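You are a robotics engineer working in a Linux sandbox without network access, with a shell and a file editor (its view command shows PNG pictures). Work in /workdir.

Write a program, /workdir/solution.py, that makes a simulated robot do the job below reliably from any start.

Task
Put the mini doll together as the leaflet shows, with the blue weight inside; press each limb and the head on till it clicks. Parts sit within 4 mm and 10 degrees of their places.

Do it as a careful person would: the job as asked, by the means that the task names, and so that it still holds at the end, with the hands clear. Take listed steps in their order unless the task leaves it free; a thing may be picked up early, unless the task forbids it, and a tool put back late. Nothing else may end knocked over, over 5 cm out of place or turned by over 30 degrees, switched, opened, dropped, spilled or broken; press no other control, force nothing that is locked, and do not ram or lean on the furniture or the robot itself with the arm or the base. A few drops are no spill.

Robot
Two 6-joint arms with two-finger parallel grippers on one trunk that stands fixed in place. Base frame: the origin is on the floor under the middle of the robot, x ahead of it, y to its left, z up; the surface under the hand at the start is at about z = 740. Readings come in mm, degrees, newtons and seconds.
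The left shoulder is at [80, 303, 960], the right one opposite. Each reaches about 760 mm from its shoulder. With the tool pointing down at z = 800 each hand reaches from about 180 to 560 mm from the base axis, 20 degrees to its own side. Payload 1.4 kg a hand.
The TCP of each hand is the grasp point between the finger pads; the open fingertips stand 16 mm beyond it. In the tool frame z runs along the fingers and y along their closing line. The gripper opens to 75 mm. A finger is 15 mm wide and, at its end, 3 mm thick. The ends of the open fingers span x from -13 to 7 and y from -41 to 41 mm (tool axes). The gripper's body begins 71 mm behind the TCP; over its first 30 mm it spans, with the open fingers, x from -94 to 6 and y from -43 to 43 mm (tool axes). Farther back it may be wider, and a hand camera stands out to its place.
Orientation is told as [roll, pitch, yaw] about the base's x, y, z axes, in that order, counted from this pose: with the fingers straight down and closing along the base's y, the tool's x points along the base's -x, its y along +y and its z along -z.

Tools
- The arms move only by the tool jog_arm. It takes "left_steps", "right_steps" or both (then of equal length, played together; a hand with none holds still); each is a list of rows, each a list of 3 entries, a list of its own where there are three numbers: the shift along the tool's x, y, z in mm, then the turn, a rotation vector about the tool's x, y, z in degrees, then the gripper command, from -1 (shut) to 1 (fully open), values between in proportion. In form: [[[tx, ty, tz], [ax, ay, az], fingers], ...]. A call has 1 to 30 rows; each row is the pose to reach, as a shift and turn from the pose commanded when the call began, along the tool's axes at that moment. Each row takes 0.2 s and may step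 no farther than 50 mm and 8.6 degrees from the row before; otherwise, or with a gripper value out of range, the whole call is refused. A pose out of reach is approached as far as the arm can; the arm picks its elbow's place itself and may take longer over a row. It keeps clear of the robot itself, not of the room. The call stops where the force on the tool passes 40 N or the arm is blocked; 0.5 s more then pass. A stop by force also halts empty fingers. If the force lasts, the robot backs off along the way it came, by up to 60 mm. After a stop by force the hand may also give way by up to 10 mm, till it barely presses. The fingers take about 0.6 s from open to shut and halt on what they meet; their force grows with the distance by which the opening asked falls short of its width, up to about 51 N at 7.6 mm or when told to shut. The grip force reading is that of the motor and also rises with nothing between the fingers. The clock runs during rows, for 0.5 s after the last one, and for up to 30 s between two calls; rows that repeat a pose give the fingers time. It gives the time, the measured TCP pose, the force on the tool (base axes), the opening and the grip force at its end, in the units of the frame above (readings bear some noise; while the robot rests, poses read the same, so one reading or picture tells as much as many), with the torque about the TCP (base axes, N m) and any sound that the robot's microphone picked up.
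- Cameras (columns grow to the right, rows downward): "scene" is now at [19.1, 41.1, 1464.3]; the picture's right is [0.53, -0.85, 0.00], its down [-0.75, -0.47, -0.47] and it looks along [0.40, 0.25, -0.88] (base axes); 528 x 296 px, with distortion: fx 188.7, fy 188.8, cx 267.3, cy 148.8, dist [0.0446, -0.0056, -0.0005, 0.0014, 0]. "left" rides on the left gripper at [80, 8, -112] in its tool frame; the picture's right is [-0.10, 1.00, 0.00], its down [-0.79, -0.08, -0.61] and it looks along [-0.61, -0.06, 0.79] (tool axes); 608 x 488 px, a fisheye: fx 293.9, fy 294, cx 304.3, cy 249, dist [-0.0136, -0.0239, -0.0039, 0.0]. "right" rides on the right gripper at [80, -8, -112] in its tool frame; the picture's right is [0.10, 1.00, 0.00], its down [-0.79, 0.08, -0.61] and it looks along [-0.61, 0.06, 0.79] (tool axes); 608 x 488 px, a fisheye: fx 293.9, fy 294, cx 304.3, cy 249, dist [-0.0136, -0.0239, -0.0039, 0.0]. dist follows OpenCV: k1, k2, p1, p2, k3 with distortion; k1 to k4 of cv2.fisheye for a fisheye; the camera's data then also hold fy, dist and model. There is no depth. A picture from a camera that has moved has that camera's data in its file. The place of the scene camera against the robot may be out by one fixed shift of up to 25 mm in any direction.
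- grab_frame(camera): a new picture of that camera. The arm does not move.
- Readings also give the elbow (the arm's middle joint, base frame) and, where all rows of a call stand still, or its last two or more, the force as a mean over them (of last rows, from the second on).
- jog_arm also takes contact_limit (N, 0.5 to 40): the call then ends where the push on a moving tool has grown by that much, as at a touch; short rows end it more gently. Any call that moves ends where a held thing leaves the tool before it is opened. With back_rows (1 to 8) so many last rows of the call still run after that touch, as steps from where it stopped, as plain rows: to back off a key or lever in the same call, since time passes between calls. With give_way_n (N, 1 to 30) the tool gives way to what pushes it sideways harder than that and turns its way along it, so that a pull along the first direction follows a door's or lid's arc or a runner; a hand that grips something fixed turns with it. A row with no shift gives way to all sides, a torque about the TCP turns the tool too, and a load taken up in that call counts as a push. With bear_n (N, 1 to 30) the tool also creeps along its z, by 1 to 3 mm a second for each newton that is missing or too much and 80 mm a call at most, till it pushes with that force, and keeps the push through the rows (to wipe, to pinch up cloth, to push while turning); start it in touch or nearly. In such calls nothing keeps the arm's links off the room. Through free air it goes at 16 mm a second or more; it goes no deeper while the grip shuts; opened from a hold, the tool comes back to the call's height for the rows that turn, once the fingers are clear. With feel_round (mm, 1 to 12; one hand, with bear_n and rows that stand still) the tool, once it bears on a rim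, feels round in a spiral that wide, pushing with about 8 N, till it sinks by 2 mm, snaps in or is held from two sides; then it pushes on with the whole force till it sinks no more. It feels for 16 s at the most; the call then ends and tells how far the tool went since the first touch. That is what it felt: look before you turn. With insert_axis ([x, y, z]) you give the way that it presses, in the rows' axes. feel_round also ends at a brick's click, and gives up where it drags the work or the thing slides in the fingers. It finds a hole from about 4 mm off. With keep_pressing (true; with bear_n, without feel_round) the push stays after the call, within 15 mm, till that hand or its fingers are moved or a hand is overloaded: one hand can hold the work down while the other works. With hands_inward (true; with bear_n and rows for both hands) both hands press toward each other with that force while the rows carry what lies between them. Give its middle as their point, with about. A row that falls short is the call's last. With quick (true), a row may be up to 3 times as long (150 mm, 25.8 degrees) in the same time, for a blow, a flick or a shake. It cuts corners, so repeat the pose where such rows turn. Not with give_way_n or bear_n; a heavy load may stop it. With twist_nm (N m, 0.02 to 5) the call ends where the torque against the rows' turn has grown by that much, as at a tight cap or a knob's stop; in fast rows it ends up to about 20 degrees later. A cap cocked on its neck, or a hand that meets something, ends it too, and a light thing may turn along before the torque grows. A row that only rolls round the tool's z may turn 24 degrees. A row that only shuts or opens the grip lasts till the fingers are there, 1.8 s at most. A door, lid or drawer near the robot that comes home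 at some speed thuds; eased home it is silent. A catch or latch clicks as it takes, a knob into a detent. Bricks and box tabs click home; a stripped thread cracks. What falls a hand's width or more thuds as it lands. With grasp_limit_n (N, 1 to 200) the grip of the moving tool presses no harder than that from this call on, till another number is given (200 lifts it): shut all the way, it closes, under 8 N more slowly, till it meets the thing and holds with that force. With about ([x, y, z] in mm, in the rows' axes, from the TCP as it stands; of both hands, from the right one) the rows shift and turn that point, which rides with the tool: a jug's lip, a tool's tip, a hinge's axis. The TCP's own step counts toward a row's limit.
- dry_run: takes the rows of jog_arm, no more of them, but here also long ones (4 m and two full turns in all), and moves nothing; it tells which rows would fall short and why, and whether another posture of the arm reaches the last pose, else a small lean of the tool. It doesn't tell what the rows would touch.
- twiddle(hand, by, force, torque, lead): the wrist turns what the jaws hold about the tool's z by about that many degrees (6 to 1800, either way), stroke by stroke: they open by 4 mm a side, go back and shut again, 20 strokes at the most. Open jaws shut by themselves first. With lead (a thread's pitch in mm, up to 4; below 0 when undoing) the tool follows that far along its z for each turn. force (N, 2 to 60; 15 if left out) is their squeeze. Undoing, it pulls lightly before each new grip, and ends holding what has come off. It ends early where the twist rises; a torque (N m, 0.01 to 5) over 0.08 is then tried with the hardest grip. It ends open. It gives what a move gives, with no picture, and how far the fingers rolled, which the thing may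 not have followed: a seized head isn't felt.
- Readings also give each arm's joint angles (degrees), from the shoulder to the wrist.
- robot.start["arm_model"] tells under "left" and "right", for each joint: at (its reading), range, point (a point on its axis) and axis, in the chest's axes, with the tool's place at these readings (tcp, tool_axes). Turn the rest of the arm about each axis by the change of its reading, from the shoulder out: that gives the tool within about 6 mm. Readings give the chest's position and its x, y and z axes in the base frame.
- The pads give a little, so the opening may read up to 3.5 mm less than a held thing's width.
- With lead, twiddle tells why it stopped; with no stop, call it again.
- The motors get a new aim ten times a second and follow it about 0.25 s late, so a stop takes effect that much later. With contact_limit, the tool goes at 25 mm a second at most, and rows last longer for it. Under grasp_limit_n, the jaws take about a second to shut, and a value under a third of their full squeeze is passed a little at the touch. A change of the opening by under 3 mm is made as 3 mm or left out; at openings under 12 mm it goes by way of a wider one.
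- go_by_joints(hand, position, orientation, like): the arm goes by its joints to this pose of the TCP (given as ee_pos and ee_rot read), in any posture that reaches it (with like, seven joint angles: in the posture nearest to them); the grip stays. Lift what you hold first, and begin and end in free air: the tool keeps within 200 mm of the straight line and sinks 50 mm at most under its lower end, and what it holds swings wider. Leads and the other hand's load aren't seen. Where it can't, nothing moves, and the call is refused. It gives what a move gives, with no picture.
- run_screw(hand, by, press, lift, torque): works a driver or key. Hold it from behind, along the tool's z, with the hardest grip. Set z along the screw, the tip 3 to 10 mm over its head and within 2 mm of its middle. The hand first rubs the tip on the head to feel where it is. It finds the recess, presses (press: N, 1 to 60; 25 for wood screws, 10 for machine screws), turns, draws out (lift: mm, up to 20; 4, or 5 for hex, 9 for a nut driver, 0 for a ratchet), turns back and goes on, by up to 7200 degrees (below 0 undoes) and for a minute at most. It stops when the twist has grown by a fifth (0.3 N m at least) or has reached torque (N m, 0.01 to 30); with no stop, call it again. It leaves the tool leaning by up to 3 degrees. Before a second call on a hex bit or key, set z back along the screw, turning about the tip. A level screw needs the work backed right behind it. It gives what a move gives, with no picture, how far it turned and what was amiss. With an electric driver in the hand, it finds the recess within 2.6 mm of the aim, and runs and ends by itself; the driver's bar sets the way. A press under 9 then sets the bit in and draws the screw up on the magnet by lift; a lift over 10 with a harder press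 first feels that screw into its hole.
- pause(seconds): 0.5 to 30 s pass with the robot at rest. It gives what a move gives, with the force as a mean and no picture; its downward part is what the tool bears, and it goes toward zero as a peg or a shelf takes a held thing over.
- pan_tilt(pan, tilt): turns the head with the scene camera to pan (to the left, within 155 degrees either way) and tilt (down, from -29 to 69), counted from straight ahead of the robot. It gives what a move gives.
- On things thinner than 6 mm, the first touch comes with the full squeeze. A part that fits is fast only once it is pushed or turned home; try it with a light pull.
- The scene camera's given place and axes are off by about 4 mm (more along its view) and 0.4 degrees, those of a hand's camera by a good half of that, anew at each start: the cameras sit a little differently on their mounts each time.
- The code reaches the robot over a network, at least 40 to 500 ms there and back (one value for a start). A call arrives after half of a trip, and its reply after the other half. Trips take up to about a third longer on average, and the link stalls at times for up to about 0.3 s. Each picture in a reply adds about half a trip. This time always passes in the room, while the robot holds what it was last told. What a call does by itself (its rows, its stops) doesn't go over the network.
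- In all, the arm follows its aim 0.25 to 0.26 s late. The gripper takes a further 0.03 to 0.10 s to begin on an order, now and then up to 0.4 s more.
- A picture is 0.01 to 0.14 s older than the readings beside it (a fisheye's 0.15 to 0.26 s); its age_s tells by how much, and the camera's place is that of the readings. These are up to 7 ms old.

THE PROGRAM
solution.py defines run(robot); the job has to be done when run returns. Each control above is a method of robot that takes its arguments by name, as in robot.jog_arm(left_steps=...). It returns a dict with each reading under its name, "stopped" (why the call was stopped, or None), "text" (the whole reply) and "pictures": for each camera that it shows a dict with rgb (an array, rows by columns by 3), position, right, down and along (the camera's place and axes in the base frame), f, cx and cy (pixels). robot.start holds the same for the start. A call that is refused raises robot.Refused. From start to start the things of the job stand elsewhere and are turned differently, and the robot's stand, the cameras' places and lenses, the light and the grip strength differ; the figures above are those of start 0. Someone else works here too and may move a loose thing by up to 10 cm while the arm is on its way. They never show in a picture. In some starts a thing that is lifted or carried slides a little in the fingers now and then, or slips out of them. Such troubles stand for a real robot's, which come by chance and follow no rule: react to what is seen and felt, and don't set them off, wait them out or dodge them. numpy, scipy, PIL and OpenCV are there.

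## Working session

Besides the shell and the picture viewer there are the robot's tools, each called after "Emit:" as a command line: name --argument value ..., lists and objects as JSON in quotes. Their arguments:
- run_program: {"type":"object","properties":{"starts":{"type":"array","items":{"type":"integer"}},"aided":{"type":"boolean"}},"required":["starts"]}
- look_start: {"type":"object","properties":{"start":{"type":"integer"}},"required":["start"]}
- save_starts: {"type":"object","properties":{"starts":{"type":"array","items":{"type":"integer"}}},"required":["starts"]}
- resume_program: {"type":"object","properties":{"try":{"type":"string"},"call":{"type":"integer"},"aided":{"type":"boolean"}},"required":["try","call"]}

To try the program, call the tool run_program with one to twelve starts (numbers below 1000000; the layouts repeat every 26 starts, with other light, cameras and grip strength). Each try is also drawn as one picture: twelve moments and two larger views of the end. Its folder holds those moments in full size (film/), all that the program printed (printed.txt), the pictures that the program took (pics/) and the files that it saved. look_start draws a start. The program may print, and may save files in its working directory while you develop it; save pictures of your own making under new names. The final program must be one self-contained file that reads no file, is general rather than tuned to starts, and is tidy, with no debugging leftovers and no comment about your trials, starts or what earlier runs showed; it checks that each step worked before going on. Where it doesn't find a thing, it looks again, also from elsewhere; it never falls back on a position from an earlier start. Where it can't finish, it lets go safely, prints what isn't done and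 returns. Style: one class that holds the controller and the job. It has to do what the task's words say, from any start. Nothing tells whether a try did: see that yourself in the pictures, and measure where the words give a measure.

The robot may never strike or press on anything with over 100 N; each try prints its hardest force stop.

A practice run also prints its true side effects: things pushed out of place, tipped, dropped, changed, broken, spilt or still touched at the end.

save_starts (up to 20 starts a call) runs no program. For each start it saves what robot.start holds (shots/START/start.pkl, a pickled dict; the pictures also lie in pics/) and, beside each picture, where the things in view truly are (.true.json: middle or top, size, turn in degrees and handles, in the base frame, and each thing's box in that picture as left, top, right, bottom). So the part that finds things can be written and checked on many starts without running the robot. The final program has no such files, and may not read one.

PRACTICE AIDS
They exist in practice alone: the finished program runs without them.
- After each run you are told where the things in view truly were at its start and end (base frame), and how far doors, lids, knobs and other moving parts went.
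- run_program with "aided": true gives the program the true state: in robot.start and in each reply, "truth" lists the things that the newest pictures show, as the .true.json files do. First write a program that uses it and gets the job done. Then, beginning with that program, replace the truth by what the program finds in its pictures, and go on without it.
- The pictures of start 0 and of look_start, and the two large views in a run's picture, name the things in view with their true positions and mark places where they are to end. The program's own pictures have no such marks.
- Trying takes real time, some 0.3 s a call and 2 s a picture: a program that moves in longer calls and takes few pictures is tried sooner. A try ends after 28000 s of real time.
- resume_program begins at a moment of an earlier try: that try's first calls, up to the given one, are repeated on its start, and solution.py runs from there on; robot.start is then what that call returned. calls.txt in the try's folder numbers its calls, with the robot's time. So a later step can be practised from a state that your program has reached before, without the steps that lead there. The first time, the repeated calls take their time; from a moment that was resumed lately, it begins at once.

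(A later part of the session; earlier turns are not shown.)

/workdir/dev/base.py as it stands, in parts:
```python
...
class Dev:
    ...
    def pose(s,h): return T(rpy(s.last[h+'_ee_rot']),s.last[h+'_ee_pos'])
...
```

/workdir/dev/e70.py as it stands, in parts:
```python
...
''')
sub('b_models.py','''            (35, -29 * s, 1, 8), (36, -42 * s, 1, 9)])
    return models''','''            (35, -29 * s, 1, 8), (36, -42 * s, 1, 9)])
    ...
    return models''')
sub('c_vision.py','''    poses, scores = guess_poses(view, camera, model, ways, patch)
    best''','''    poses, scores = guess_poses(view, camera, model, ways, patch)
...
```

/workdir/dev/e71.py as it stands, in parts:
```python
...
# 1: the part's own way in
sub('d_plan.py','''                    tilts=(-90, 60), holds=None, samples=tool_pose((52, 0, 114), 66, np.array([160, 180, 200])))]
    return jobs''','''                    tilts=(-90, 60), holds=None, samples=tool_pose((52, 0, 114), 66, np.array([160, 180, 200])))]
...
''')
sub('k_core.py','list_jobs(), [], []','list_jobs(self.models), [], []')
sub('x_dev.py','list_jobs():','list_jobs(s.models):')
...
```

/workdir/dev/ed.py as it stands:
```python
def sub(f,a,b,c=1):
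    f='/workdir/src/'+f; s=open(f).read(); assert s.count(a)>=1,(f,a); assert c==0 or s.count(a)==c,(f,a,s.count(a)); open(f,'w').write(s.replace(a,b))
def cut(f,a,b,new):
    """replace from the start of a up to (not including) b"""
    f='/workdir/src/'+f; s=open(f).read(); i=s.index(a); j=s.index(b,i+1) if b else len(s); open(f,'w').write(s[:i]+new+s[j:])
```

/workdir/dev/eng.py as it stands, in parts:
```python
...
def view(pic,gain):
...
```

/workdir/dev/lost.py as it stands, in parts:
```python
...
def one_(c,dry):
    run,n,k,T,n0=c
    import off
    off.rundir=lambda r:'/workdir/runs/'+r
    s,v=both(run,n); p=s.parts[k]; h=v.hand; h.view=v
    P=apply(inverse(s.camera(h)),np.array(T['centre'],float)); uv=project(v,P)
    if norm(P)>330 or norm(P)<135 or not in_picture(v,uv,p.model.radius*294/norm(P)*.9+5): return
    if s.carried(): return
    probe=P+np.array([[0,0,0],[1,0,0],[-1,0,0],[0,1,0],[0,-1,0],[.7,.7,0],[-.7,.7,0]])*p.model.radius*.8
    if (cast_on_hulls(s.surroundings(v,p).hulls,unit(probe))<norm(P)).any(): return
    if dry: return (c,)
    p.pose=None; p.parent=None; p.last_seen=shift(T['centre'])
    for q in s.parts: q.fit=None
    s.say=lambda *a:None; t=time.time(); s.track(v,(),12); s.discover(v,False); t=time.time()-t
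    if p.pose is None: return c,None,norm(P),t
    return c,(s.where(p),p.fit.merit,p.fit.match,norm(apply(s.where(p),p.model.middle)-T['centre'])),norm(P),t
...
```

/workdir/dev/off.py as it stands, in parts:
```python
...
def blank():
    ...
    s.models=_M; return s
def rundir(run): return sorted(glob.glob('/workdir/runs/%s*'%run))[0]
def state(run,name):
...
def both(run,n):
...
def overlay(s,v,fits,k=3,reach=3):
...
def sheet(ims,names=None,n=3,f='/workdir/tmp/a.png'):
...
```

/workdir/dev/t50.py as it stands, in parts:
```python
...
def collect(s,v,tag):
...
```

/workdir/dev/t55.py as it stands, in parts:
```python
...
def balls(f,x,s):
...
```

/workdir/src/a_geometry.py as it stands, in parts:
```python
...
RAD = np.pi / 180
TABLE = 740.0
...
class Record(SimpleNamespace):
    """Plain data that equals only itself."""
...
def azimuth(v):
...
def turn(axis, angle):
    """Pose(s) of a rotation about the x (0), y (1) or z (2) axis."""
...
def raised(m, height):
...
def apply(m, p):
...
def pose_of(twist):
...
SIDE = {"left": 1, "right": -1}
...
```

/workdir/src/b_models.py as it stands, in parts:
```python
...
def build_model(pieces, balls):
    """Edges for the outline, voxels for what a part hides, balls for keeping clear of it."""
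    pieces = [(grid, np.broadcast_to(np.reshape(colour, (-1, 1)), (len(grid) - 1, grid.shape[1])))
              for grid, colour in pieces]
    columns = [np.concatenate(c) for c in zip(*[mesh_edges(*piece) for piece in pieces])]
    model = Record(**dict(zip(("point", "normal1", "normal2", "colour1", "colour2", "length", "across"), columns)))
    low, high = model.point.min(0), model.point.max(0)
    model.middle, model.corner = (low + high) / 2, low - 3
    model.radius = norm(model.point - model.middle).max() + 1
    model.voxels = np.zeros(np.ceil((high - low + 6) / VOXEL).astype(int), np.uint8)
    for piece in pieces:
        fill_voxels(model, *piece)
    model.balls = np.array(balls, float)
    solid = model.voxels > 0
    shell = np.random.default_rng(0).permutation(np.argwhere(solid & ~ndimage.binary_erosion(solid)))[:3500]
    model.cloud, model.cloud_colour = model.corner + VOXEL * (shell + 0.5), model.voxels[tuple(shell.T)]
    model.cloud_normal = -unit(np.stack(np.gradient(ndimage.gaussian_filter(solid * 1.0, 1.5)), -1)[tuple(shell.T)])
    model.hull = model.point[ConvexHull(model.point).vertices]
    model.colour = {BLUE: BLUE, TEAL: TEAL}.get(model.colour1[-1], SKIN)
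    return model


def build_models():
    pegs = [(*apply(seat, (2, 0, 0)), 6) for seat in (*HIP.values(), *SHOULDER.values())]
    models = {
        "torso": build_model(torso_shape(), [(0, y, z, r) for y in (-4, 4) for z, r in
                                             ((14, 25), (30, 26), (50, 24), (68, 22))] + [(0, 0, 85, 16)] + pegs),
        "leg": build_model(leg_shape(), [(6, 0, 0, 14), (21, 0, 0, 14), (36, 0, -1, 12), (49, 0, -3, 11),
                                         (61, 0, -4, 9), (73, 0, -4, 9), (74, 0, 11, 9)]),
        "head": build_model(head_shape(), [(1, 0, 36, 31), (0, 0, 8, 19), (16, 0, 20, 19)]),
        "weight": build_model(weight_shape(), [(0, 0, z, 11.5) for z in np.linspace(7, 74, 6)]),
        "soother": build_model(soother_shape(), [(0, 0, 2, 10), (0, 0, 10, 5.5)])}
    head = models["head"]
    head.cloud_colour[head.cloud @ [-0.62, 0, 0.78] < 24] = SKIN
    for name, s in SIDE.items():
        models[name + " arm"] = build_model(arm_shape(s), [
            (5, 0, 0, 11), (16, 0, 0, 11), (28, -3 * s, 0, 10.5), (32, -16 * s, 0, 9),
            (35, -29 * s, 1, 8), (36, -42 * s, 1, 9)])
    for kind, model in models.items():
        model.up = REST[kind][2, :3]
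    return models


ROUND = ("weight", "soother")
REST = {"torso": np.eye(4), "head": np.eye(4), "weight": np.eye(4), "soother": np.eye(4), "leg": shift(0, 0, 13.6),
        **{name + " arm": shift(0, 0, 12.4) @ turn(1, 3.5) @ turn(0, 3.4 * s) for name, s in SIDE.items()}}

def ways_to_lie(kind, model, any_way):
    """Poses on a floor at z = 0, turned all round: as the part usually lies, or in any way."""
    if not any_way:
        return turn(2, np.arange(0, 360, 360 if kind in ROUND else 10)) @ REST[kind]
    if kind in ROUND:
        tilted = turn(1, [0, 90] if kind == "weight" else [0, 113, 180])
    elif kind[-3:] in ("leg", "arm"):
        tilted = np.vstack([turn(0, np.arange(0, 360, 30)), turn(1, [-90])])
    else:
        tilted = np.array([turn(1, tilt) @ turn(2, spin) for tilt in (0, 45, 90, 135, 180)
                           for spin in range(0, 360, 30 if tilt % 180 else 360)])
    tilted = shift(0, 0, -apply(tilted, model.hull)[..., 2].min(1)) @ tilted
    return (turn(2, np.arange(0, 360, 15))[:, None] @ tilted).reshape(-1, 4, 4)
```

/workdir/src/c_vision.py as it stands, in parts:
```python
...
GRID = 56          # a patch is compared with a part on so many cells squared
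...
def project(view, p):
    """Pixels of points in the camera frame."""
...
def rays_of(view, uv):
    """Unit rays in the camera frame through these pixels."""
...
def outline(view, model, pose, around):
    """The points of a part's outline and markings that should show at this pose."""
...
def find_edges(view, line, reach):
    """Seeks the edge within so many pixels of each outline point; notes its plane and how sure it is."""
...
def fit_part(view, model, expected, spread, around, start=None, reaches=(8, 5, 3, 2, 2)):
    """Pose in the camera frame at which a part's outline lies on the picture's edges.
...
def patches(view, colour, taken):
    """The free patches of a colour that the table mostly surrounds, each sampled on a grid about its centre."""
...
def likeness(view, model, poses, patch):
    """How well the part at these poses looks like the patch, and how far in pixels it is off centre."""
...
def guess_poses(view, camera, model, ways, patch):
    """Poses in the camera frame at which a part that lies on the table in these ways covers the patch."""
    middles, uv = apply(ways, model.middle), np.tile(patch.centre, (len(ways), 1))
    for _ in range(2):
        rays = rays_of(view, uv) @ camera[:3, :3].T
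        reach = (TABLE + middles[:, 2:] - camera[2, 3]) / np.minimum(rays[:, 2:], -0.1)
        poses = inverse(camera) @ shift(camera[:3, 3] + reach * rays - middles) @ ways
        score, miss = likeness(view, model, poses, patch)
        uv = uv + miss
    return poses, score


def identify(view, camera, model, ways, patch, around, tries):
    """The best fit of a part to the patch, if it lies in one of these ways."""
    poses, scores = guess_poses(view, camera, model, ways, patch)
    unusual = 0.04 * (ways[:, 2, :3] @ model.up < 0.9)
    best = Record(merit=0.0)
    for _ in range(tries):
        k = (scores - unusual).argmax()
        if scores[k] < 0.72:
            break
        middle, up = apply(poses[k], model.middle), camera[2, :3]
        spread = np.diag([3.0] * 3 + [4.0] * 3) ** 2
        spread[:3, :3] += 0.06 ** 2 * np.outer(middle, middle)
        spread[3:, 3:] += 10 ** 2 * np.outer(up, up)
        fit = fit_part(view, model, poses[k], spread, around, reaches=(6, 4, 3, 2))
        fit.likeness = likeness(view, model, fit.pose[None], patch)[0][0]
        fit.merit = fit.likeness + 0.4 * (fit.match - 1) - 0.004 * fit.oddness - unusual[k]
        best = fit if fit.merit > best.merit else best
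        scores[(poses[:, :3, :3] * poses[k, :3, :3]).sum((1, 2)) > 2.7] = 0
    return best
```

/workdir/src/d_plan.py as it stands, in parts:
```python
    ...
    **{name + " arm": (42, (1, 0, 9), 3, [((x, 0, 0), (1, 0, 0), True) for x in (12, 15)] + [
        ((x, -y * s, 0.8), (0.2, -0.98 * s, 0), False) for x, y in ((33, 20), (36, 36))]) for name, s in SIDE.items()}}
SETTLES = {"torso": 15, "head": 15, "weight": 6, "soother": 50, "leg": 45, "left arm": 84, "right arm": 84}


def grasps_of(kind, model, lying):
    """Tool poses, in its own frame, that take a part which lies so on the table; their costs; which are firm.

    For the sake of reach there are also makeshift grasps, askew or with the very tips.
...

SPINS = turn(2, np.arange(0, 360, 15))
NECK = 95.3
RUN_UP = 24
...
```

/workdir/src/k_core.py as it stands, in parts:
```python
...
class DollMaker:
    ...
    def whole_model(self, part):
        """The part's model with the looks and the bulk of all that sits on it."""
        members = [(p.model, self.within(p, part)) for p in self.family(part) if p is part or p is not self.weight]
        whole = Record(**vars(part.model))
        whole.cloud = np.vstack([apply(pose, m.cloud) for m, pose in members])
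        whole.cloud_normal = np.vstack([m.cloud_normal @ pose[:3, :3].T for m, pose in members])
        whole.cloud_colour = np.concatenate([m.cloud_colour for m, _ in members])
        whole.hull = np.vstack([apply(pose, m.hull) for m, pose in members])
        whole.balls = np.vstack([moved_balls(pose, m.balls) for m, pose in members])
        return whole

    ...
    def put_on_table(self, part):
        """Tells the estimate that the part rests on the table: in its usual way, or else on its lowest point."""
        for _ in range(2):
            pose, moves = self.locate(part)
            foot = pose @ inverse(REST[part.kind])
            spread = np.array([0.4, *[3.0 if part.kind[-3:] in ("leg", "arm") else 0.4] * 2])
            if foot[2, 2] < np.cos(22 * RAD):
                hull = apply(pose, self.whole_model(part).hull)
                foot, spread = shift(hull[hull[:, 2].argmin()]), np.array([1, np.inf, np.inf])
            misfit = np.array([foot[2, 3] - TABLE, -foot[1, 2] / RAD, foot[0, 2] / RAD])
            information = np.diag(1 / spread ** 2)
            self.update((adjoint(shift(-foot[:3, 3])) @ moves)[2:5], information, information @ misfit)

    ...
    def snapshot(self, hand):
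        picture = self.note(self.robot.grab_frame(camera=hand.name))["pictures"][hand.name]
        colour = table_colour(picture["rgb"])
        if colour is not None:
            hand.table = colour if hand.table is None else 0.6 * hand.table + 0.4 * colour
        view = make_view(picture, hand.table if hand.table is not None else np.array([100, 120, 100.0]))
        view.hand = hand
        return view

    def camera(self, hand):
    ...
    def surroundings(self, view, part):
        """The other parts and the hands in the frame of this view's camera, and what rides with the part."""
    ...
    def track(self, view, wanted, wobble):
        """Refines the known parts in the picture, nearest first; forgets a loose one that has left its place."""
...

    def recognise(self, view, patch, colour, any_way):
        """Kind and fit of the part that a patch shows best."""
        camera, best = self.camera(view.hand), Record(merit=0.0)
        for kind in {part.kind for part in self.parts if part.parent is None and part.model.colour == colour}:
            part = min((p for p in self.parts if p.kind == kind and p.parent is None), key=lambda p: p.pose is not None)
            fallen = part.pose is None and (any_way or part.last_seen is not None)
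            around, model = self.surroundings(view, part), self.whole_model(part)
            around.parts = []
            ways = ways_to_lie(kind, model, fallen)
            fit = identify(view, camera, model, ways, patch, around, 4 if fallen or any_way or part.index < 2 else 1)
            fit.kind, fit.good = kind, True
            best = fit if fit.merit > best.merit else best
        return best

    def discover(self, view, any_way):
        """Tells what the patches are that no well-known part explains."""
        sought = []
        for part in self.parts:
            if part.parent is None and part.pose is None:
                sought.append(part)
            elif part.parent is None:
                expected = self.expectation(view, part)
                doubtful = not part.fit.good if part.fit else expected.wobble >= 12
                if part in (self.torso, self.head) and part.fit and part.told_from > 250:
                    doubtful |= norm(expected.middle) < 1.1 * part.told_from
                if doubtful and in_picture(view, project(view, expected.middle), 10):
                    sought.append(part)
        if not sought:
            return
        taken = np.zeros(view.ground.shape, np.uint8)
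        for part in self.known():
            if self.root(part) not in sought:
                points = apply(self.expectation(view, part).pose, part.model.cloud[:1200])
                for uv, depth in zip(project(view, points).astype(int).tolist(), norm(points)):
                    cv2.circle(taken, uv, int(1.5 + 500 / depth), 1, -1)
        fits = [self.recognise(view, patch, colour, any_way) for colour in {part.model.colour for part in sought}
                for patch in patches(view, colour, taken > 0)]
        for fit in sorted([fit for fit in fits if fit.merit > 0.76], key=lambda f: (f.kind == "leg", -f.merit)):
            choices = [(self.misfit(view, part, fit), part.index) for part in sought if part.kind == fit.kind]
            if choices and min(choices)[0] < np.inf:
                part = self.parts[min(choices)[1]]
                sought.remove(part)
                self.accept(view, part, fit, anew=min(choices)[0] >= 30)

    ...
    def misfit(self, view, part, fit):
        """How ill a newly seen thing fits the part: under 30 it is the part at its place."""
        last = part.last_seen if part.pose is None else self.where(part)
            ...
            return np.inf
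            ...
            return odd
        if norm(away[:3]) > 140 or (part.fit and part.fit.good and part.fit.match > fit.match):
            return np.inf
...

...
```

```bash
cd /workdir/dev; cat > why.py <<'EOF'
"""why.py RUN:call:index ... shows patches and fits for a part made lost"""
from off import *
import off,gc
off.rundir=lambda r:'/workdir/runs/'+r
ims=[];names=[]
for a in sys.argv[1:]:
    run,n,k=a.split(':'); run=run.replace('_','_start'); s,v=both(run,int(n)); p=s.parts[int(k)]; v.hand.view=v
    p.pose=None; p.parent=None; p.last_seen=np.eye(4); s.say=lambda *a:None
    for q in s.parts: q.fit=None
    s.track(v,(),12); log=[]; old=off.identify; oldp=off.patches; P=[]
    def ident(view,camera,model,ways,patch,*r):
        f=old(view,camera,model,ways,patch,*r); log.append((patch,model,f,guess_poses(view,camera,model,ways,patch)[1].max())); return f
    def pat(*r):
        for x in oldp(*r): P.append(x); yield x
    off.identify=ident; off.patches=pat; s.discover(v,False); off.identify=old; off.patches=oldp
    im=cv2.resize((255*(v.rgb/255.)**.7).astype(np.uint8),None,fx=2,fy=2); print(a,len(P),'patches')
    for x in P:
        for m,c in ((x.own,(255,255,0)),(x.white,(0,255,255))):
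            for ct in cv2.findContours((m.reshape(GRID,GRID).T>.5).astype(np.uint8),cv2.RETR_LIST,cv2.CHAIN_APPROX_NONE)[0]:
                cv2.polylines(im,[(2*(x.centre+x.cell*(ct[:,0]+.5-GRID/2))).astype(np.int32)],True,c,1)
    for x,m,f,sc in log:
        kind=[k for k,M in s.models.items() if M.point is m.point][0]
        if kind==p.kind or f.merit>.7: print('  ',x.centre.round(),kind,'score %.2f merit %.2f'%(sc,f.merit),*(['like %.2f match %.2f odd %d'%(f.likeness,f.match,f.oddness),(s.camera(v.hand)@f.pose)[2,:3]] if f.merit else []))
        if kind==p.kind and f.merit:
            l=outline(v,p.model,f.pose,s.surroundings(v,p))
            if len(l.point)<3: continue
            find_edges(v,l,3)
            for uv,q,o in zip(project(v,l.point),l.sure,l.offset): cv2.circle(im,tuple(np.round(uv*2+.5).astype(int).tolist()),1,(80,80,255) if q<.3 else (0,255,0) if abs(o)<1 else (255,0,0),-1)
    c=[x for x,m,f,sc in log if m.point is p.model.point]; 
    if c and os.environ.get('Z'):
        x=max([l for l in log if l[1].point is p.model.point],key=lambda l:l[3])[0]; im=cv2.getRectSubPix(im,(int(x.cell*110),)*2,tuple((2*x.centre).tolist()))
    else: im=im[:,120:1096]
    ims.append(cv2.resize(im,(600,600))[...,::-1].copy()); names.append(a); del s,v; gc.collect()
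sheet(ims,names)
EOF
export OMP_NUM_THREADS=1 OPENBLAS_NUM_THREADS=1; python3 why.py 046_1:112:0 046_1:174:0 046_1:202:0 046_1:230:0 046_1:226:1 046_1:275:1
```

```text
046_1:112:0 1 patches
   [444. 218.] torso score 0.62 merit 0.00
046_1:174:0 3 patches
   [334. 118.] torso score 0.26 merit 0.00
   [314. 188.] torso score 0.76 merit 0.54 like 0.81 match 0.35 odd 3 [ 0. -0.  1.]
   [410. 227.] soother score 0.88 merit 0.77 like 0.82 match 0.87 odd 0 [-0.01 -0.01  1.  ]
046_1:202:0 4 patches
   [167.  39.] torso score 0.66 merit 0.00
   [167.  39.] head score 0.89 merit 0.77 like 0.88 match 0.87 odd 3 [-0.45 -0.89  0.  ]
   [160. 136.] torso score 0.79 merit 0.66 like 0.85 match 0.75 odd 15 [ 0.97  0.23 -0.08]
   [207. 231.] right arm score 0.95 merit 0.88 like 0.95 match 0.82 odd 0 [-0.03 -0.08  1.  ]
   [207. 231.] torso score 0.40 merit 0.00
   [207. 231.] left arm score 0.93 merit 0.84 like 0.95 match 0.83 odd 0 [ 0.01  0.03 -1.  ]
   [160. 223.] soother score 0.91 merit 0.73 like 0.89 match 0.60 odd 0 [-0.    0.01  1.  ]
046_1:230:0 3 patches
   [402. 141.] torso score 0.87 merit 0.75 like 0.90 match 0.85 odd 13 [ 0.97  0.24 -0.05]
   [410. 201.] torso score 0.27 merit 0.00
046_1:226:1 3 patches
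   [130.  79.] head score 0.59 merit 0.00
   [488.  10.] head score 0.16 merit 0.00
   [268. 250.] right arm score 0.93 merit 0.89 like 0.94 match 0.88 odd 0 [-0.03 -0.08  1.  ]
   [268. 250.] left arm score 0.93 merit 0.85 like 0.94 match 0.87 odd 0 [-0.01  0.02 -1.  ]
   [268. 250.] head score 0.45 merit 0.00
046_1:275:1 1 patches
   [368.  37.] head score 0.74 merit 0.00
```

View /workdir/tmp/a.png

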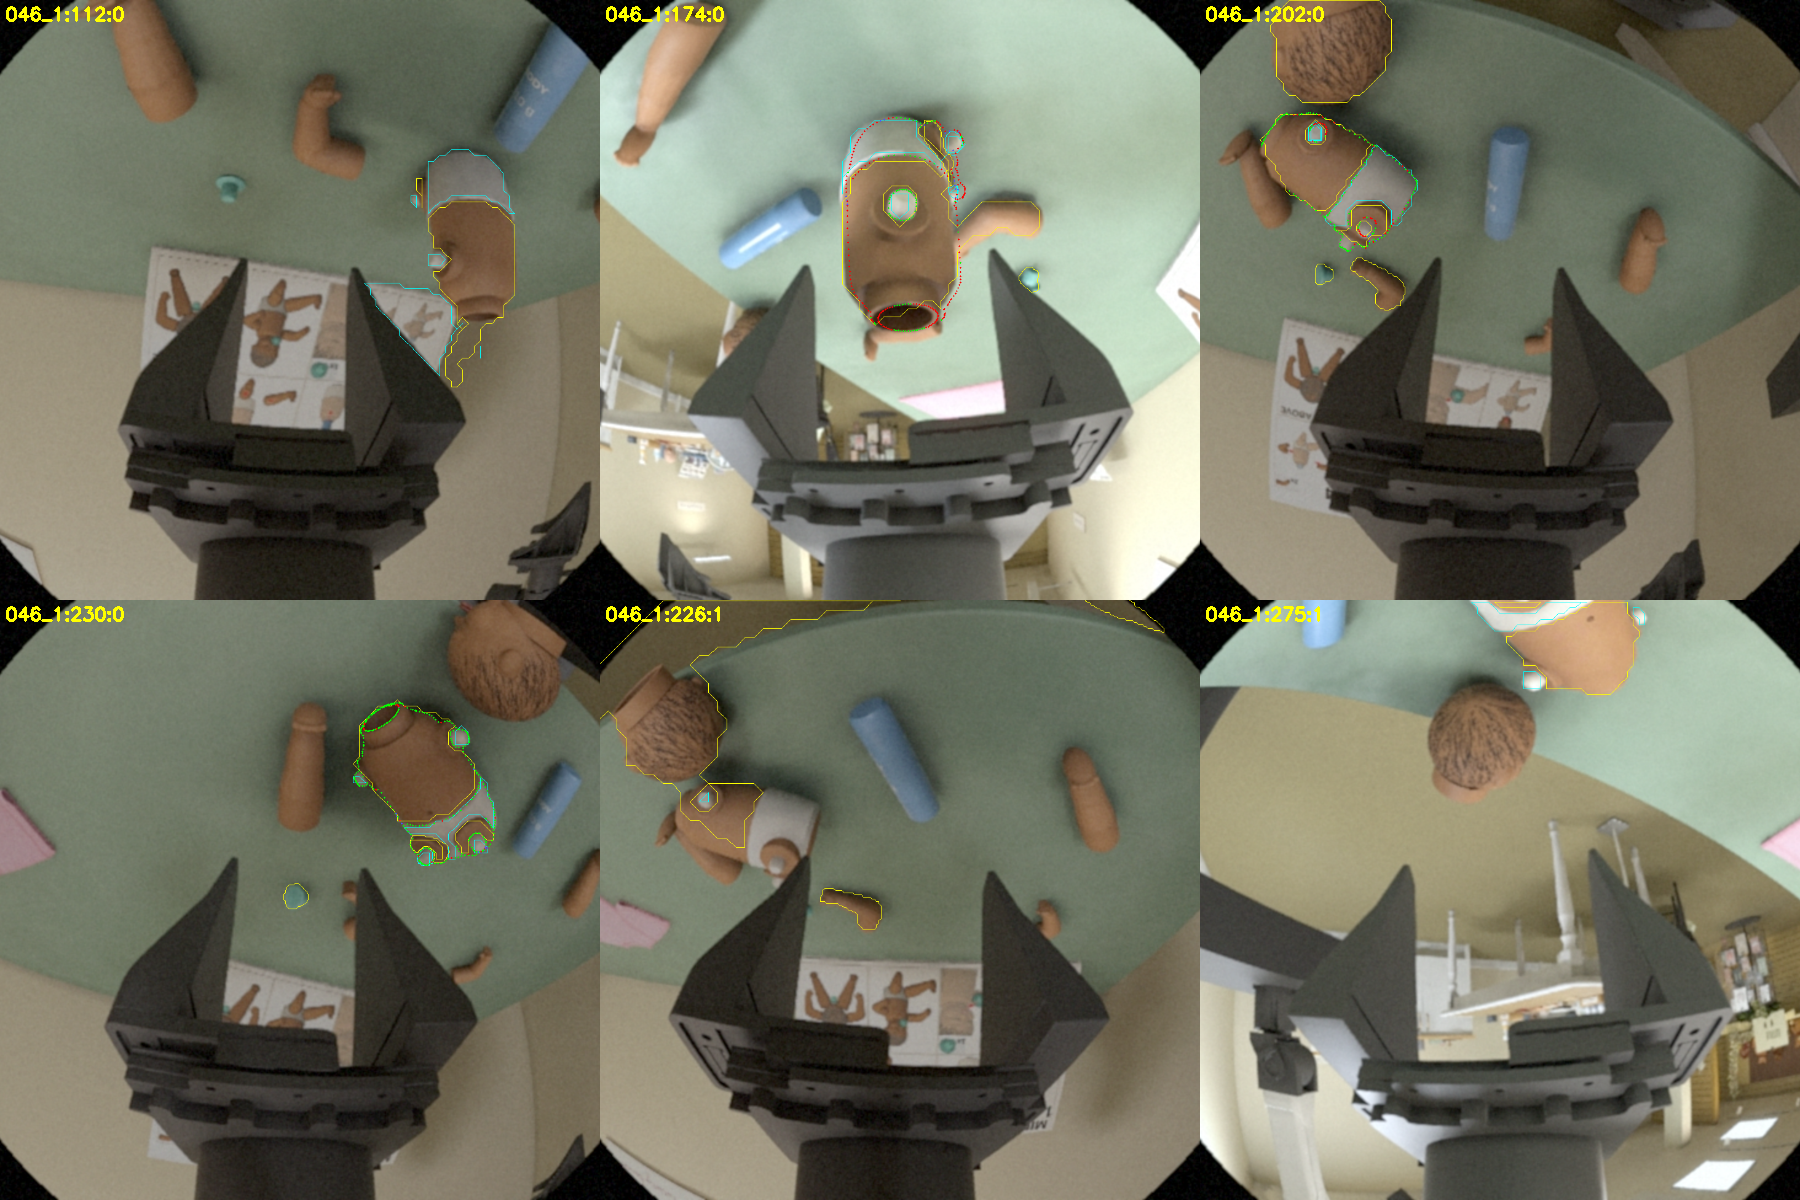

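```bash
cd /workdir/dev; cat > e72.py <<'EOF'
from ed import *
cut('b_models.py','def ways_to_lie(',None,'''def ways_to_lie(kind, model, any_way):
    """Poses on a floor at z = 0, turned all round: as the part usually lies, or as it may after a fall."""
    if not any_way:
        return turn(2, np.arange(0, 360, 360 if kind in ROUND else 10)) @ REST[kind]
    spins = turn(2, np.arange(0, 360, 360 if kind in ROUND else 15)) @ turn(1, -90 * (kind in LIMBS))
    ways = turn(1, np.arange(0, 181, 3))[:, None] @ spins
    ways[..., 2, 3] = -(ways[..., 2, :3] @ model.hull.T).min(-1)
    height = apply(ways, model.balance)[..., 2]
    stays = height <= ndimage.minimum_filter1d(height, 9, 0)
    stays &= height < ndimage.minimum_filter(height, (9, 3), mode=("nearest", "wrap")) + 0.05 * model.radius
    stays[0, 1:] = stays[-1] = False
    return (turn(2, np.arange(0, 360, 12))[:, None] @ np.vstack([REST[kind][None], ways[stays]])).reshape(-1, 4, 4)
''')
sub('b_models.py','ROUND = ("weight", "soother")\n','ROUND, LIMBS = ("weight", "soother"), ("leg", "left arm", "right arm")\n')
sub('b_models.py','''    model.balls = np.array(balls, float)
''','''    model.balls = np.array(balls, float)
    model.balance = np.average(model.balls[:, :3], 0, model.balls[:, 3] ** 3)
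''')
sub('k_core.py','part.kind[-3:] in ("leg", "arm")','part.kind in LIMBS')
EOF
python3 e72.py; cat > /tmp/t.py <<'EOF'
import sys; sys.path.insert(0,'/workdir/dev')
from off import *
s=blank()
def show(k,m):
    w=ways_to_lie(k,m,True); n=len(w)//30; u=w[:n,2,:3]; h=apply(w[:n],m.balance)[:,2]
    print(k,n,' '.join('<%d,%d>%.0f'%((np.arccos(x[0])/RAD,np.arctan2(x[1],x[2])/RAD,y) if k in LIMBS else (np.arccos(x[2])/RAD,azimuth(x),y)) for x,y in zip(u,h)))
for k,m in s.models.items(): show(k,m)
s=state('045_start3',466); show('torso',s.whole_model(s.torso)); print(pose_of([0,0,0,-125,32,-115])[2,:3])
EOF
python3 /tmp/t.py
```

```text
torso 26 <0,0>39 <0,0>37 <81,90>32 <81,-89>32 <84,105>33 <84,74>31 <84,-75>31 <84,-104>33 <87,60>29 <87,-59>29 <90,120>34 <90,45>28 <90,-44>28 <90,-120>34 <93,29>26 <93,15>25 <93,0>25 <93,-15>25 <93,-30>26 <96,135>34 <96,-135>34 <99,180>28 <102,165>30 <102,150>31 <102,-149>31 <102,-165>30
leg 26 <90,0>13 <0,0>33 <84,150>17 <84,165>17 <84,180>17 <84,-165>17 <84,-150>17 <87,119>15 <87,135>16 <87,-135>16 <87,-120>15 <90,0>14 <90,14>14 <90,29>14 <90,105>14 <90,-105>14 <90,-30>14 <90,-14>14 <93,45>13 <93,59>13 <93,-59>13 <93,-45>13 <96,75>13 <96,90>13 <96,-90>13 <96,-75>13
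head 37 <0,0>29 <0,0>29 <45,180>31 <45,165>31 <45,-165>31 <50,150>30 <50,-149>30 <66,105>27 <66,90>28 <66,74>29 <66,-75>29 <66,-89>28 <66,-104>27 <72,60>28 <72,45>28 <72,29>29 <72,15>30 <72,0>30 <72,-15>30 <72,-30>29 <72,-44>28 <72,-59>28 <87,120>27 <87,-120>27 <93,150>28 <93,135>27 <93,-135>27 <93,-149>28 <99,165>29 <99,-165>29 <102,180>30 <102,105>28 <102,74>30 <102,-75>30 <102,-104>28 <108,90>30 <108,-89>30
weight 3 <0,0>40 <0,0>40 <90,180>10
soother 3 <0,0>3 <0,0>3 <114,180>9
left arm 28 <93,3>11 <0,0>22 <39,74>18 <39,90>18 <39,105>18 <42,59>18 <42,119>17 <48,135>17 <50,45>17 <57,150>16 <59,29>16 <75,14>14 <90,180>11 <93,0>11 <105,-120>19 <105,-105>20 <105,-90>20 <105,-75>20 <105,-59>19 <159,-150>17 <162,-30>17 <165,-135>18 <165,-45>18 <168,-120>18 <168,-105>18 <168,-75>18 <168,-60>18 <170,-90>18
right arm 28 <93,-3>11 <0,0>22 <39,-104>18 <39,-90>18 <39,-75>18 <42,-120>17 <42,-59>18 <48,-135>17 <50,-45>17 <57,-149>16 <59,-30>16 <75,-14>14 <90,180>11 <93,0>11 <105,59>19 <105,75>20 <105,90>20 <105,105>20 <105,119>19 <159,150>17 <162,29>17 <165,45>18 <165,135>18 <168,60>18 <168,75>18 <168,105>18 <168,120>18 <170,90>18
torso 25 <0,0>39 <0,0>38 <3,15>38 <3,0>38 <3,-15>38 <81,90>32 <84,105>33 <84,74>31 <84,-75>31 <87,60>29 <87,-59>29 <90,120>34 <90,45>28 <90,-44>28 <93,29>26 <93,15>25 <93,0>25 <93,-15>25 <93,-30>26 <111,135>38 <135,-104>49 <144,180>53 <147,-135>54 <147,-149>54 <147,-165>54
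[ 0.94 -0.34 -0.11]
```

```bash
cd /workdir/dev; cat > e73.py <<'EOF'
from ed import *
cut('b_models.py','def ways_to_lie(',None,'''def ways_to_lie(kind, model, any_way):
    """Poses on a floor at z = 0, turned all round: as the part usually lies, or as it may after a fall."""
    if not any_way:
        return turn(2, np.arange(0, 360, 360 if kind in ROUND else 10)) @ REST[kind]
    fallen = raised(FALLEN[kind], -apply(FALLEN[kind], model.hull)[..., 2].min(1))
    return (turn(2, np.arange(0, 360, 12))[:, None] @ np.vstack([REST[kind][None], fallen])).reshape(-1, 4, 4)
''')
sub('b_models.py','''    model.balance = np.average(model.balls[:, :3], 0, model.balls[:, 3] ** 3)
''','')
sub('b_models.py','''for name, s in SIDE.items()}}

''','''for name, s in SIDE.items()}}
SPINS = turn(2, np.arange(0, 360, 15))
FALLEN = {"torso": turn(1, 94) @ SPINS, "head": turn(1, 97) @ SPINS, "weight": turn(1, [90]), "soother": turn(1, [113]),
          "leg": np.vstack([turn(1, 4) @ turn(0, [-95, -52, 52, 95]), turn(1, [-90])]),
          "left arm": turn(0, [180]), "right arm": turn(0, [180])}

''')
sub('d_plan.py','SPINS = turn(2, np.arange(0, 360, 15))\n','')
sub('c_vision.py','''        score, miss = likeness(view, model, poses, patch)
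''','''        score, miss = map(np.concatenate, zip(*(likeness(view, model, some, patch)
                                                for some in np.array_split(poses, len(poses) // 40 + 1))))
''')
cut('c_vision.py','def identify(',None,'''def identify(view, camera, model, ways, patch, around, tries):
    """The best fit of a part to the patch, if it lies in one of these ways."""
    poses, scores = guess_poses(view, camera, model, ways, patch)
    unusual = 0.02 * (ways[:, 2, :3] @ model.up < 0.9)
    best = Record(merit=0.0)
    for _ in range(tries):
        k = (scores - unusual).argmax()
        if scores[k] < 0.72:
            break
        middle, up, axis = apply(poses[k], model.middle), camera[2, :3], poses[k, :3, model.long]
        spread = np.diag([3.0] * 3 + [4.0] * 3) ** 2
        spread[:3, :3] += 0.06 ** 2 * np.outer(middle, middle)
        spread[3:, 3:] += 10 ** 2 * (np.outer(up, up) + np.outer(axis, axis) * (unusual[k] > 0))
        fit = fit_part(view, model, poses[k], spread, around, reaches=(6, 4, 3, 2))
        if tries > 1 and fit.match > 0.3:
            fit = fit_part(view, model, poses[k], spread, around, fit.pose, (5, 3, 2))
        fit.likeness = likeness(view, model, fit.pose[None], patch)[0][0]
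        fit.merit = fit.likeness + 0.4 * (fit.match - 1) - 0.004 * fit.oddness - unusual[k]
        best = fit if fit.merit > best.merit else best
        scores[(poses[:, :3, :3] * poses[k, :3, :3]).sum((1, 2)) > 2.7] = 0
    return best
''')
sub('b_models.py','model.up = REST[kind][2, :3]','model.up, model.long = REST[kind][2, :3], 0 if kind in LIMBS else 2')
cut('k_core.py','    def recognise(','    def discover(','''    def recognise(self, view, patch, colour, sought, any_way):
        """Kind and fit of the part that a patch shows best; less likely one that is known to lie elsewhere."""
        camera, best = self.camera(view.hand), Record(merit=0.0)
        parts = [p for p in self.parts if p.parent is None and p.model.colour == colour
                 and (p in sought or not (p.fit and p.fit.good))]
        for part in {p.kind: p for p in sorted(parts, key=lambda p: (p in sought, p.last_seen is not None))}.values():
            fallen = part in sought and (part.last_seen is not None or any_way and part.pose is None)
            around, model = self.surroundings(view, part), self.whole_model(part)
            around.parts = []
            ways = ways_to_lie(part.kind, model, fallen)
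            fit = identify(view, camera, model, ways, patch, around, 5 if fallen else 4 if part.index < 2 else 1)
            fit.kind, fit.good = part.kind, True
            fit.merit -= 0.08 * (part not in sought and any(p.last_seen is not None for p in sought))
            best = fit if fit.merit > best.merit else best
        best.spot = camera[:3, :3] @ rays_of(view, patch.centre)
        best.spot = camera[:3, 3] + best.spot * (TABLE + 12 - camera[2, 3]) / min(best.spot[2], -0.1)
        return best

''')
sub('k_core.py','''        fits = [self.recognise(view, patch, colour, any_way) for colour in {part.model.colour for part in sought}
                for patch in patches(view, colour, taken > 0)]
''','''        fits = [self.recognise(view, patch, colour, sought, any_way) for colour in {p.model.colour for p in sought}
                for patch in patches(view, colour, taken > 0)]
        view.strays = [fit.spot for fit in fits if fit.merit <= 0.76]
''')
sub('k_core.py','''                doubtful = not part.fit.good if part.fit else expected.wobble >= 12
''','''                doubtful = part.last_seen is not None or (not part.fit.good if part.fit else expected.wobble >= 12)
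''')
sub('k_core.py','''        view.hand = hand
''','''        view.hand, view.strays = hand, []
''')
sub('k_core.py','part.fit.match > fit.match)','part.fit.match > fit.match - 0.02)')
sub('k_core.py','''        whole.cloud = np.vstack([apply(pose, m.cloud) for m, pose in members])
        whole.cloud_normal = np.vstack([m.cloud_normal @ pose[:3, :3].T for m, pose in members])
        whole.cloud_colour = np.concatenate([m.cloud_colour for m, _ in members])
''','''        whole.cloud = np.vstack([apply(pose, m.cloud) for m, pose in members])
        whole.cloud_normal = np.vstack([m.cloud_normal @ pose[:3, :3].T for m, pose in members])
        whole.cloud_colour = np.concatenate([m.cloud_colour for m, _ in members])
''')
EOF
python3 e73.py; export OMP_NUM_THREADS=1 OPENBLAS_NUM_THREADS=1; sed -i 's/^    if p.pose is None: return c,None/    if p.pose is None: return c,None/; s/    for q in s.parts: q.fit=None/    for q in s.parts: q.fit=None; q.last_seen=q.last_seen if q.pose is None else None/' lost.py why.py; time timeout 560 python3 lost.py
```

```text
137
torso start1 89 t0: #96/156 <0,-1> 0.87; #101/320 <0,-93> 0.82; #112/219 --; #167/236 <0,27> 0.82; #174/160 --; 
torso start1 188 t94: #202/226 --; #204/197 --; #230/217 <92,14> 0.82; #311/179 --; #315/237 --; 
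head start1 59 t97: #76/326 --; #80/312 --; #226/208 --; #275/204 --; #282/149 --; 
head start1 304 t80: #309/289 --; #314/213 <94,52> 0.78; #315/213 --; 
head start11 62 t97: #68/206 --; #109/210 <96,-119> 0.92; #170/160 <96,-119> 0.77; #199/317 <97,-113> 0.92; #218/135 <96,-119> 0.86; 
head start11 243 t97: #289/241 <98,-119> 0.94; #310/259 <95,-121> 0.97; #380/258 <97,-119> 0.95; #387/159 <96,-119> 0.96; #391/138 <96,-119> 0.93; 
head start11 400 t97: #404/304 <93,-122> 0.83; #406/201 <97,-118> 0.96; #507/243 <96,-119> 0.92; #508/244 <96,-119> 0.91; 
head start6 59 t97: #71/284 <97,-120> 0.93; #100/306 <98,-96> 0.79; #124/218 <89,-117> 0.86; #213/151 --; #224/137 <96,-119> 0.92; 
head start6 232 t98: #315/304 <97,141> 0.95; #355/200 <97,140> 0.96; #358/163 <97,140> 0.98; #360/145 <98,140> 0.99; #362/137 --; 
weight start1 217 t90: #223/280 <92> 0.90; #230/285 <90> 0.90; #237/243 <89> 0.85; #309/305 <90> 0.90 FAR; #315/219 <89> 0.92 FAR; 
weight start11 122 t90: #127/263 <88> 0.93; #193/283 <92> 0.90; #208/219 <90> 0.92; #218/166 <90> 0.87; #260/177 <91> 0.92; 
weight start11 276 t90: #280/286 <88> 0.91; #355/224 <91> 0.92; #363/167 <89> 0.91; #387/301 <89> 0.91; #411/172 <91> 0.93; 
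weight start11 427 t90: #431/281 <91> 0.91; #434/200 <90> 0.93; 
weight start6 113 t0: #118/253 <0> 0.93; #124/160 <0> 0.94; #209/314 <0> 0.95; #236/267 <0> 0.91; #247/174 <0> 0.94; 
weight start6 256 t90: #260/284 <90> 0.90; #263/199 <88> 0.91; #290/329 <90> 0.89; #382/203 <87> 0.92; #386/136 <88> 0.91; 
weight start6 405 t90: #409/276 <88> 0.91; #412/201 <88> 0.93; 
leg start1 254 t95: #261/211 <-91> 0.83; 
leg start11 156 t92: #161/273 <-44> 0.94; #164/199 <-45> 0.93; #289/202 <-45> 0.92; 
leg start11 306 t95: #313/201 <88> 0.92; #383/222 <91> 0.93; #389/178 <91> 0.91; #391/171 <91> 0.91; #439/215 <94> 0.93; 
leg start6 144 t92: #148/283 <-42> 0.93; #209/285 --; #243/286 <-45> 0.93; #249/227 <-45> 0.93; #266/195 <-45> 0.92; 
leg start6 286 t92: #290/267 <45> 0.93; #292/198 <45> 0.93; #349/281 <44> 0.93; #382/276 <46> 0.92; #416/203 <45> 0.93; 
leg start6 431 t92: #436/272 <44> 0.93; #439/198 <45> 0.93; 
left arm start1 132 t91: #136/285 <179> 0.89; #141/239 --; #172/266 <176> 0.80; #193/302 <176> 0.91 FAR; #226/328 <178> 0.87 FAR; 
left arm start11 188 t91: #193/325 <2> 0.90; #196/203 <2> 0.91; #252/284 <2> 0.92; #260/272 <3> 0.93; #325/172 <3> 0.92; 
left arm start11 340 t91: #347/284 <3> 0.94; #350/207 <3> 0.94; #472/204 <3> 0.92; #476/176 <3> 0.92; 
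left arm start11 493 t91: #503/224 <179> 0.88; 
left arm start6 173 t91: #178/261 <178> 0.92; #189/251 <178> 0.83; #215/305 <178> 0.79; #224/264 --; #299/183 <-178> 0.92; 
left arm start6 311 t91: #315/275 <3> 0.93; #318/207 <2> 0.91; #446/209 <2> 0.92; #448/172 <2> 0.93; 
left arm start6 468 t91: #472/283 <-176> 0.90; 
soother start1 164 t113: #167/300 <114> 0.87; #172/322 <111> 0.80; #230/313 <113> 0.90; #237/274 <115> 0.88; #268/187 <113> 0.88; 
soother start11 372 t113: #376/296 --; #387/209 --; #406/306 <0> 0.80; #463/291 <113> 0.88; #508/208 <111> 0.85; 
soother start6 205 t113: #209/281 --; #236/276 --; #269/255 --; #299/222 <113> 0.86; #329/151 <114> 0.87; 
soother start6 344 t113: #349/287 <114> 0.90; #358/304 <114> 0.85; #416/283 <113> 0.92; #422/242 <112> 0.93; #478/207 <113> 0.91; 
found 0.8248175182481752 137 time 2.171829160982675
real	2m34.705s
user	4m54.004s
sys	0m0.401s
```

```bash
cd /workdir/dev; sed -i 's/turn(0, \[-95, -52, 52, 95\])/turn(0, [-90, -45, 45, 90])/' ../src/b_models.py; export OMP_NUM_THREADS=1 OPENBLAS_NUM_THREADS=1; Z=1 python3 why.py 046_1:309:1 046_1:314:1 046_1:315:0 046_11:376:7 046_6:209:7 046_6:269:7
```

```text
046_1:309:1 3 patches
   [248.  10.] head score 0.51 merit 0.00
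   [179.  65.] head score 0.80 merit 0.74 like 0.84 match 0.86 odd 3 [ 0.54  0.84 -0.05]
046_1:314:1 4 patches
   [409. 123.] head score 0.47 merit 0.00
   [333. 154.] head score 0.93 merit 0.78 like 0.93 match 0.69 odd 0 [ 0.61  0.79 -0.08]
046_1:315:0 5 patches
   [131. 108.] leg score 0.88 merit 0.88 like 0.90 match 0.93 odd 0 [ 0.01 -0.01  1.  ]
   [131. 108.] torso score 0.41 merit 0.00
   [409. 124.] torso score 0.31 merit 0.00
   [385. 195.] torso score 0.42 merit 0.00
046_11:376:7 1 patches
   [293.  31.] soother score 0.91 merit 0.70 like 0.89 match 0.57 odd 0 [-0.92 -0.   -0.39]
046_6:209:7 2 patches
   [249. 125.] head score 0.93 merit 0.77 like 0.92 match 0.64 odd 1 [ 0.01 -0.02  1.  ]
   [303.  51.] soother score 0.93 merit 0.72 like 0.86 match 0.69 odd 0 [-0.92  0.   -0.38]
046_6:269:7 3 patches
   [143. 261.] head score 0.85 merit 0.72 like 0.85 match 0.75 odd 1 [ 0.67  0.73 -0.09]
   [323. 214.] soother score 0.82 merit 0.65 like 0.84 match 0.59 odd 0 [-0.92 -0.01 -0.39]
```

View /workdir/tmp/a.png

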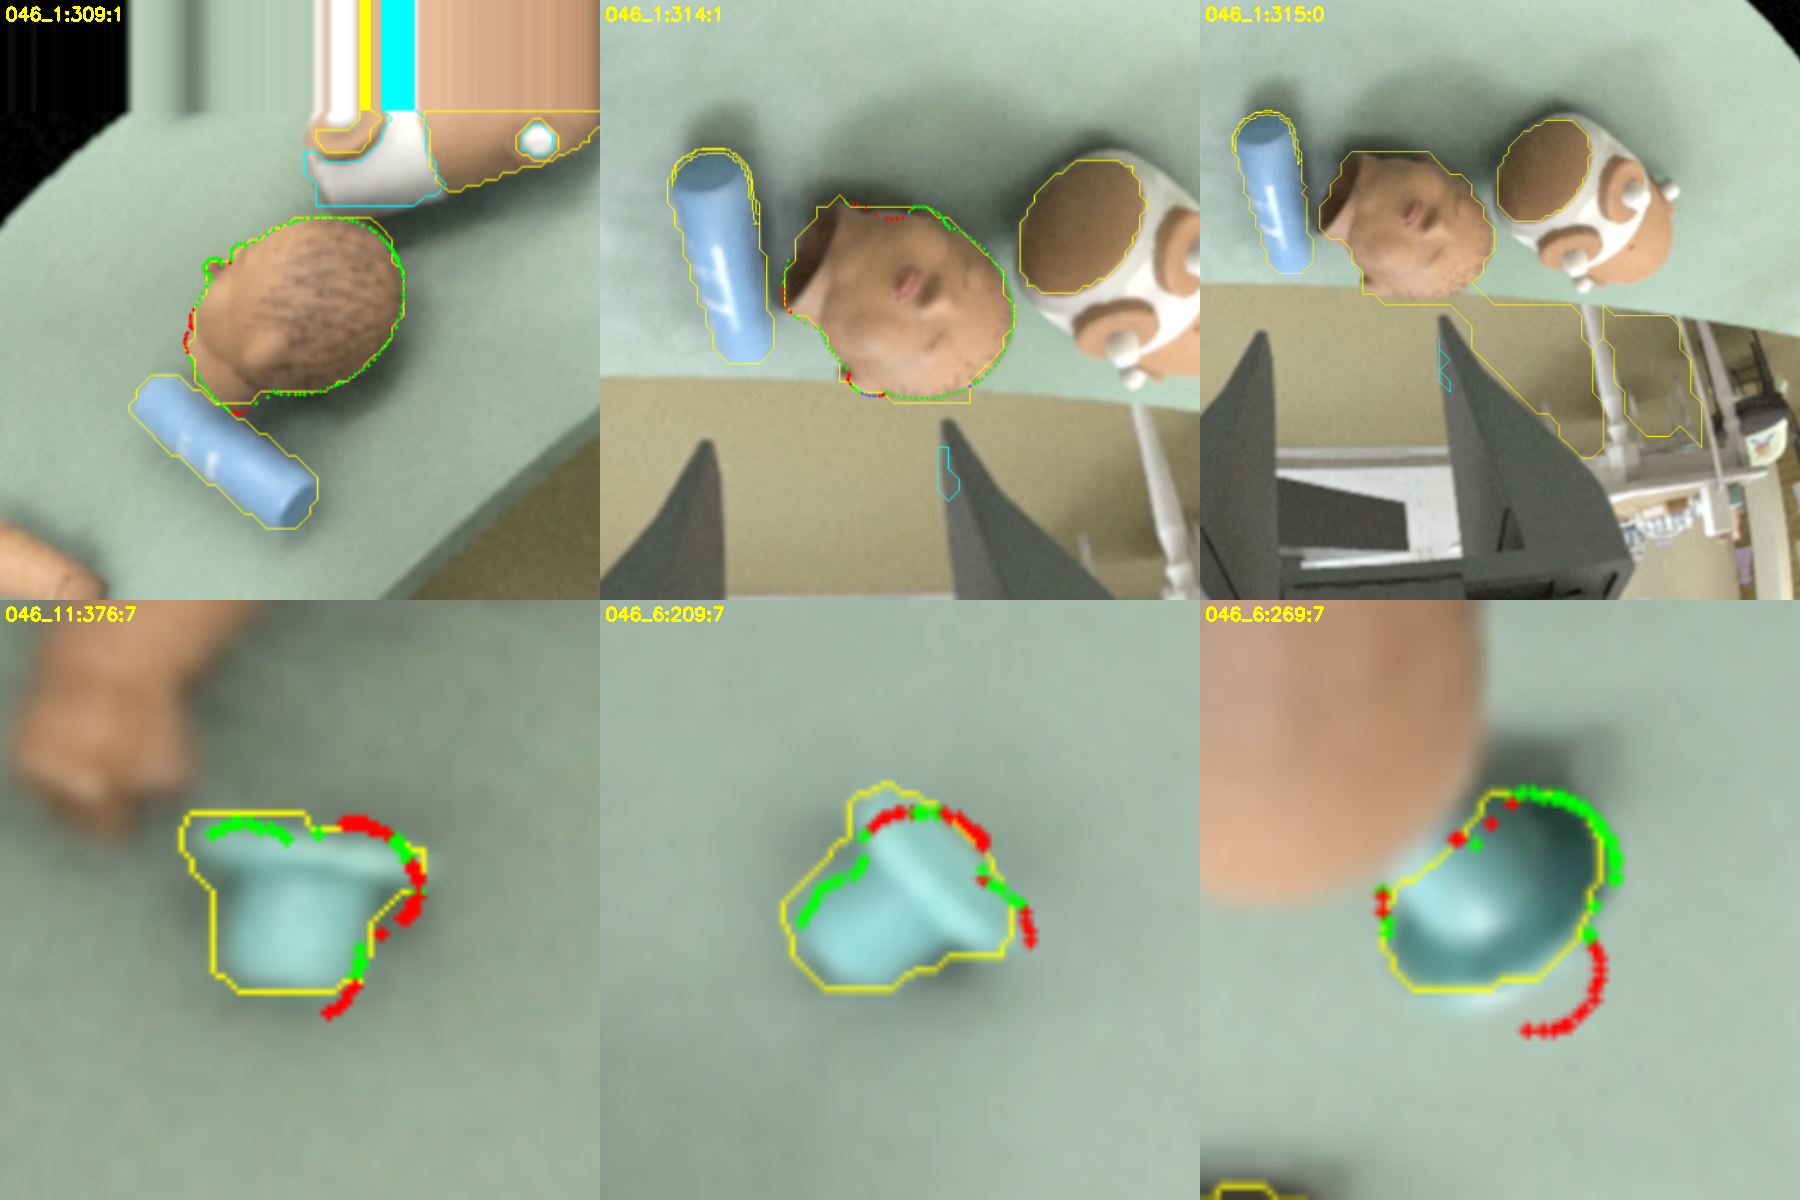

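```bash
cd /workdir/dev; cat > tries.py <<'EOF'
from off import *
import off
off.rundir=lambda r:'/workdir/runs/'+r
run,n,k=sys.argv[1].split(':'); run=run.replace('_','_start'); s,v=both(run,int(n)); p=s.parts[int(k)]; v.hand.view=v
p.pose=None; p.parent=None; p.last_seen=np.eye(4); s.say=lambda *a:None
for q in s.parts: q.fit=None; q.last_seen=q.last_seen if q.pose is None else None
s.track(v,(),12); ims=[];names=[]; old=off.fit_part
def fp(view,model,e,sp,ar,start=None,reaches=None):
    f=old(view,model,e,sp,ar,start,reaches)
    if model.point is p.model.point and start is not None:
        o=s.surroundings; s.surroundings=lambda *a:ar; ims.append(overlay(s,v,[(p,f.pose)],k=6)); s.surroundings=o; u=(s.camera(v.hand)@f.pose)
        names.append('m%.2f odd%d az%d up%s'%(f.match,f.oddness,azimuth(u[:3,2]),u[2,:3].round(1)))
    return f
off.fit_part=fp; s.discover(v,False); sheet(ims[:6],names[:6])
EOF
export OMP_NUM_THREADS=1 OPENBLAS_NUM_THREADS=1; python3 tries.py 046_6:209:7
```

```text
(no output)
```

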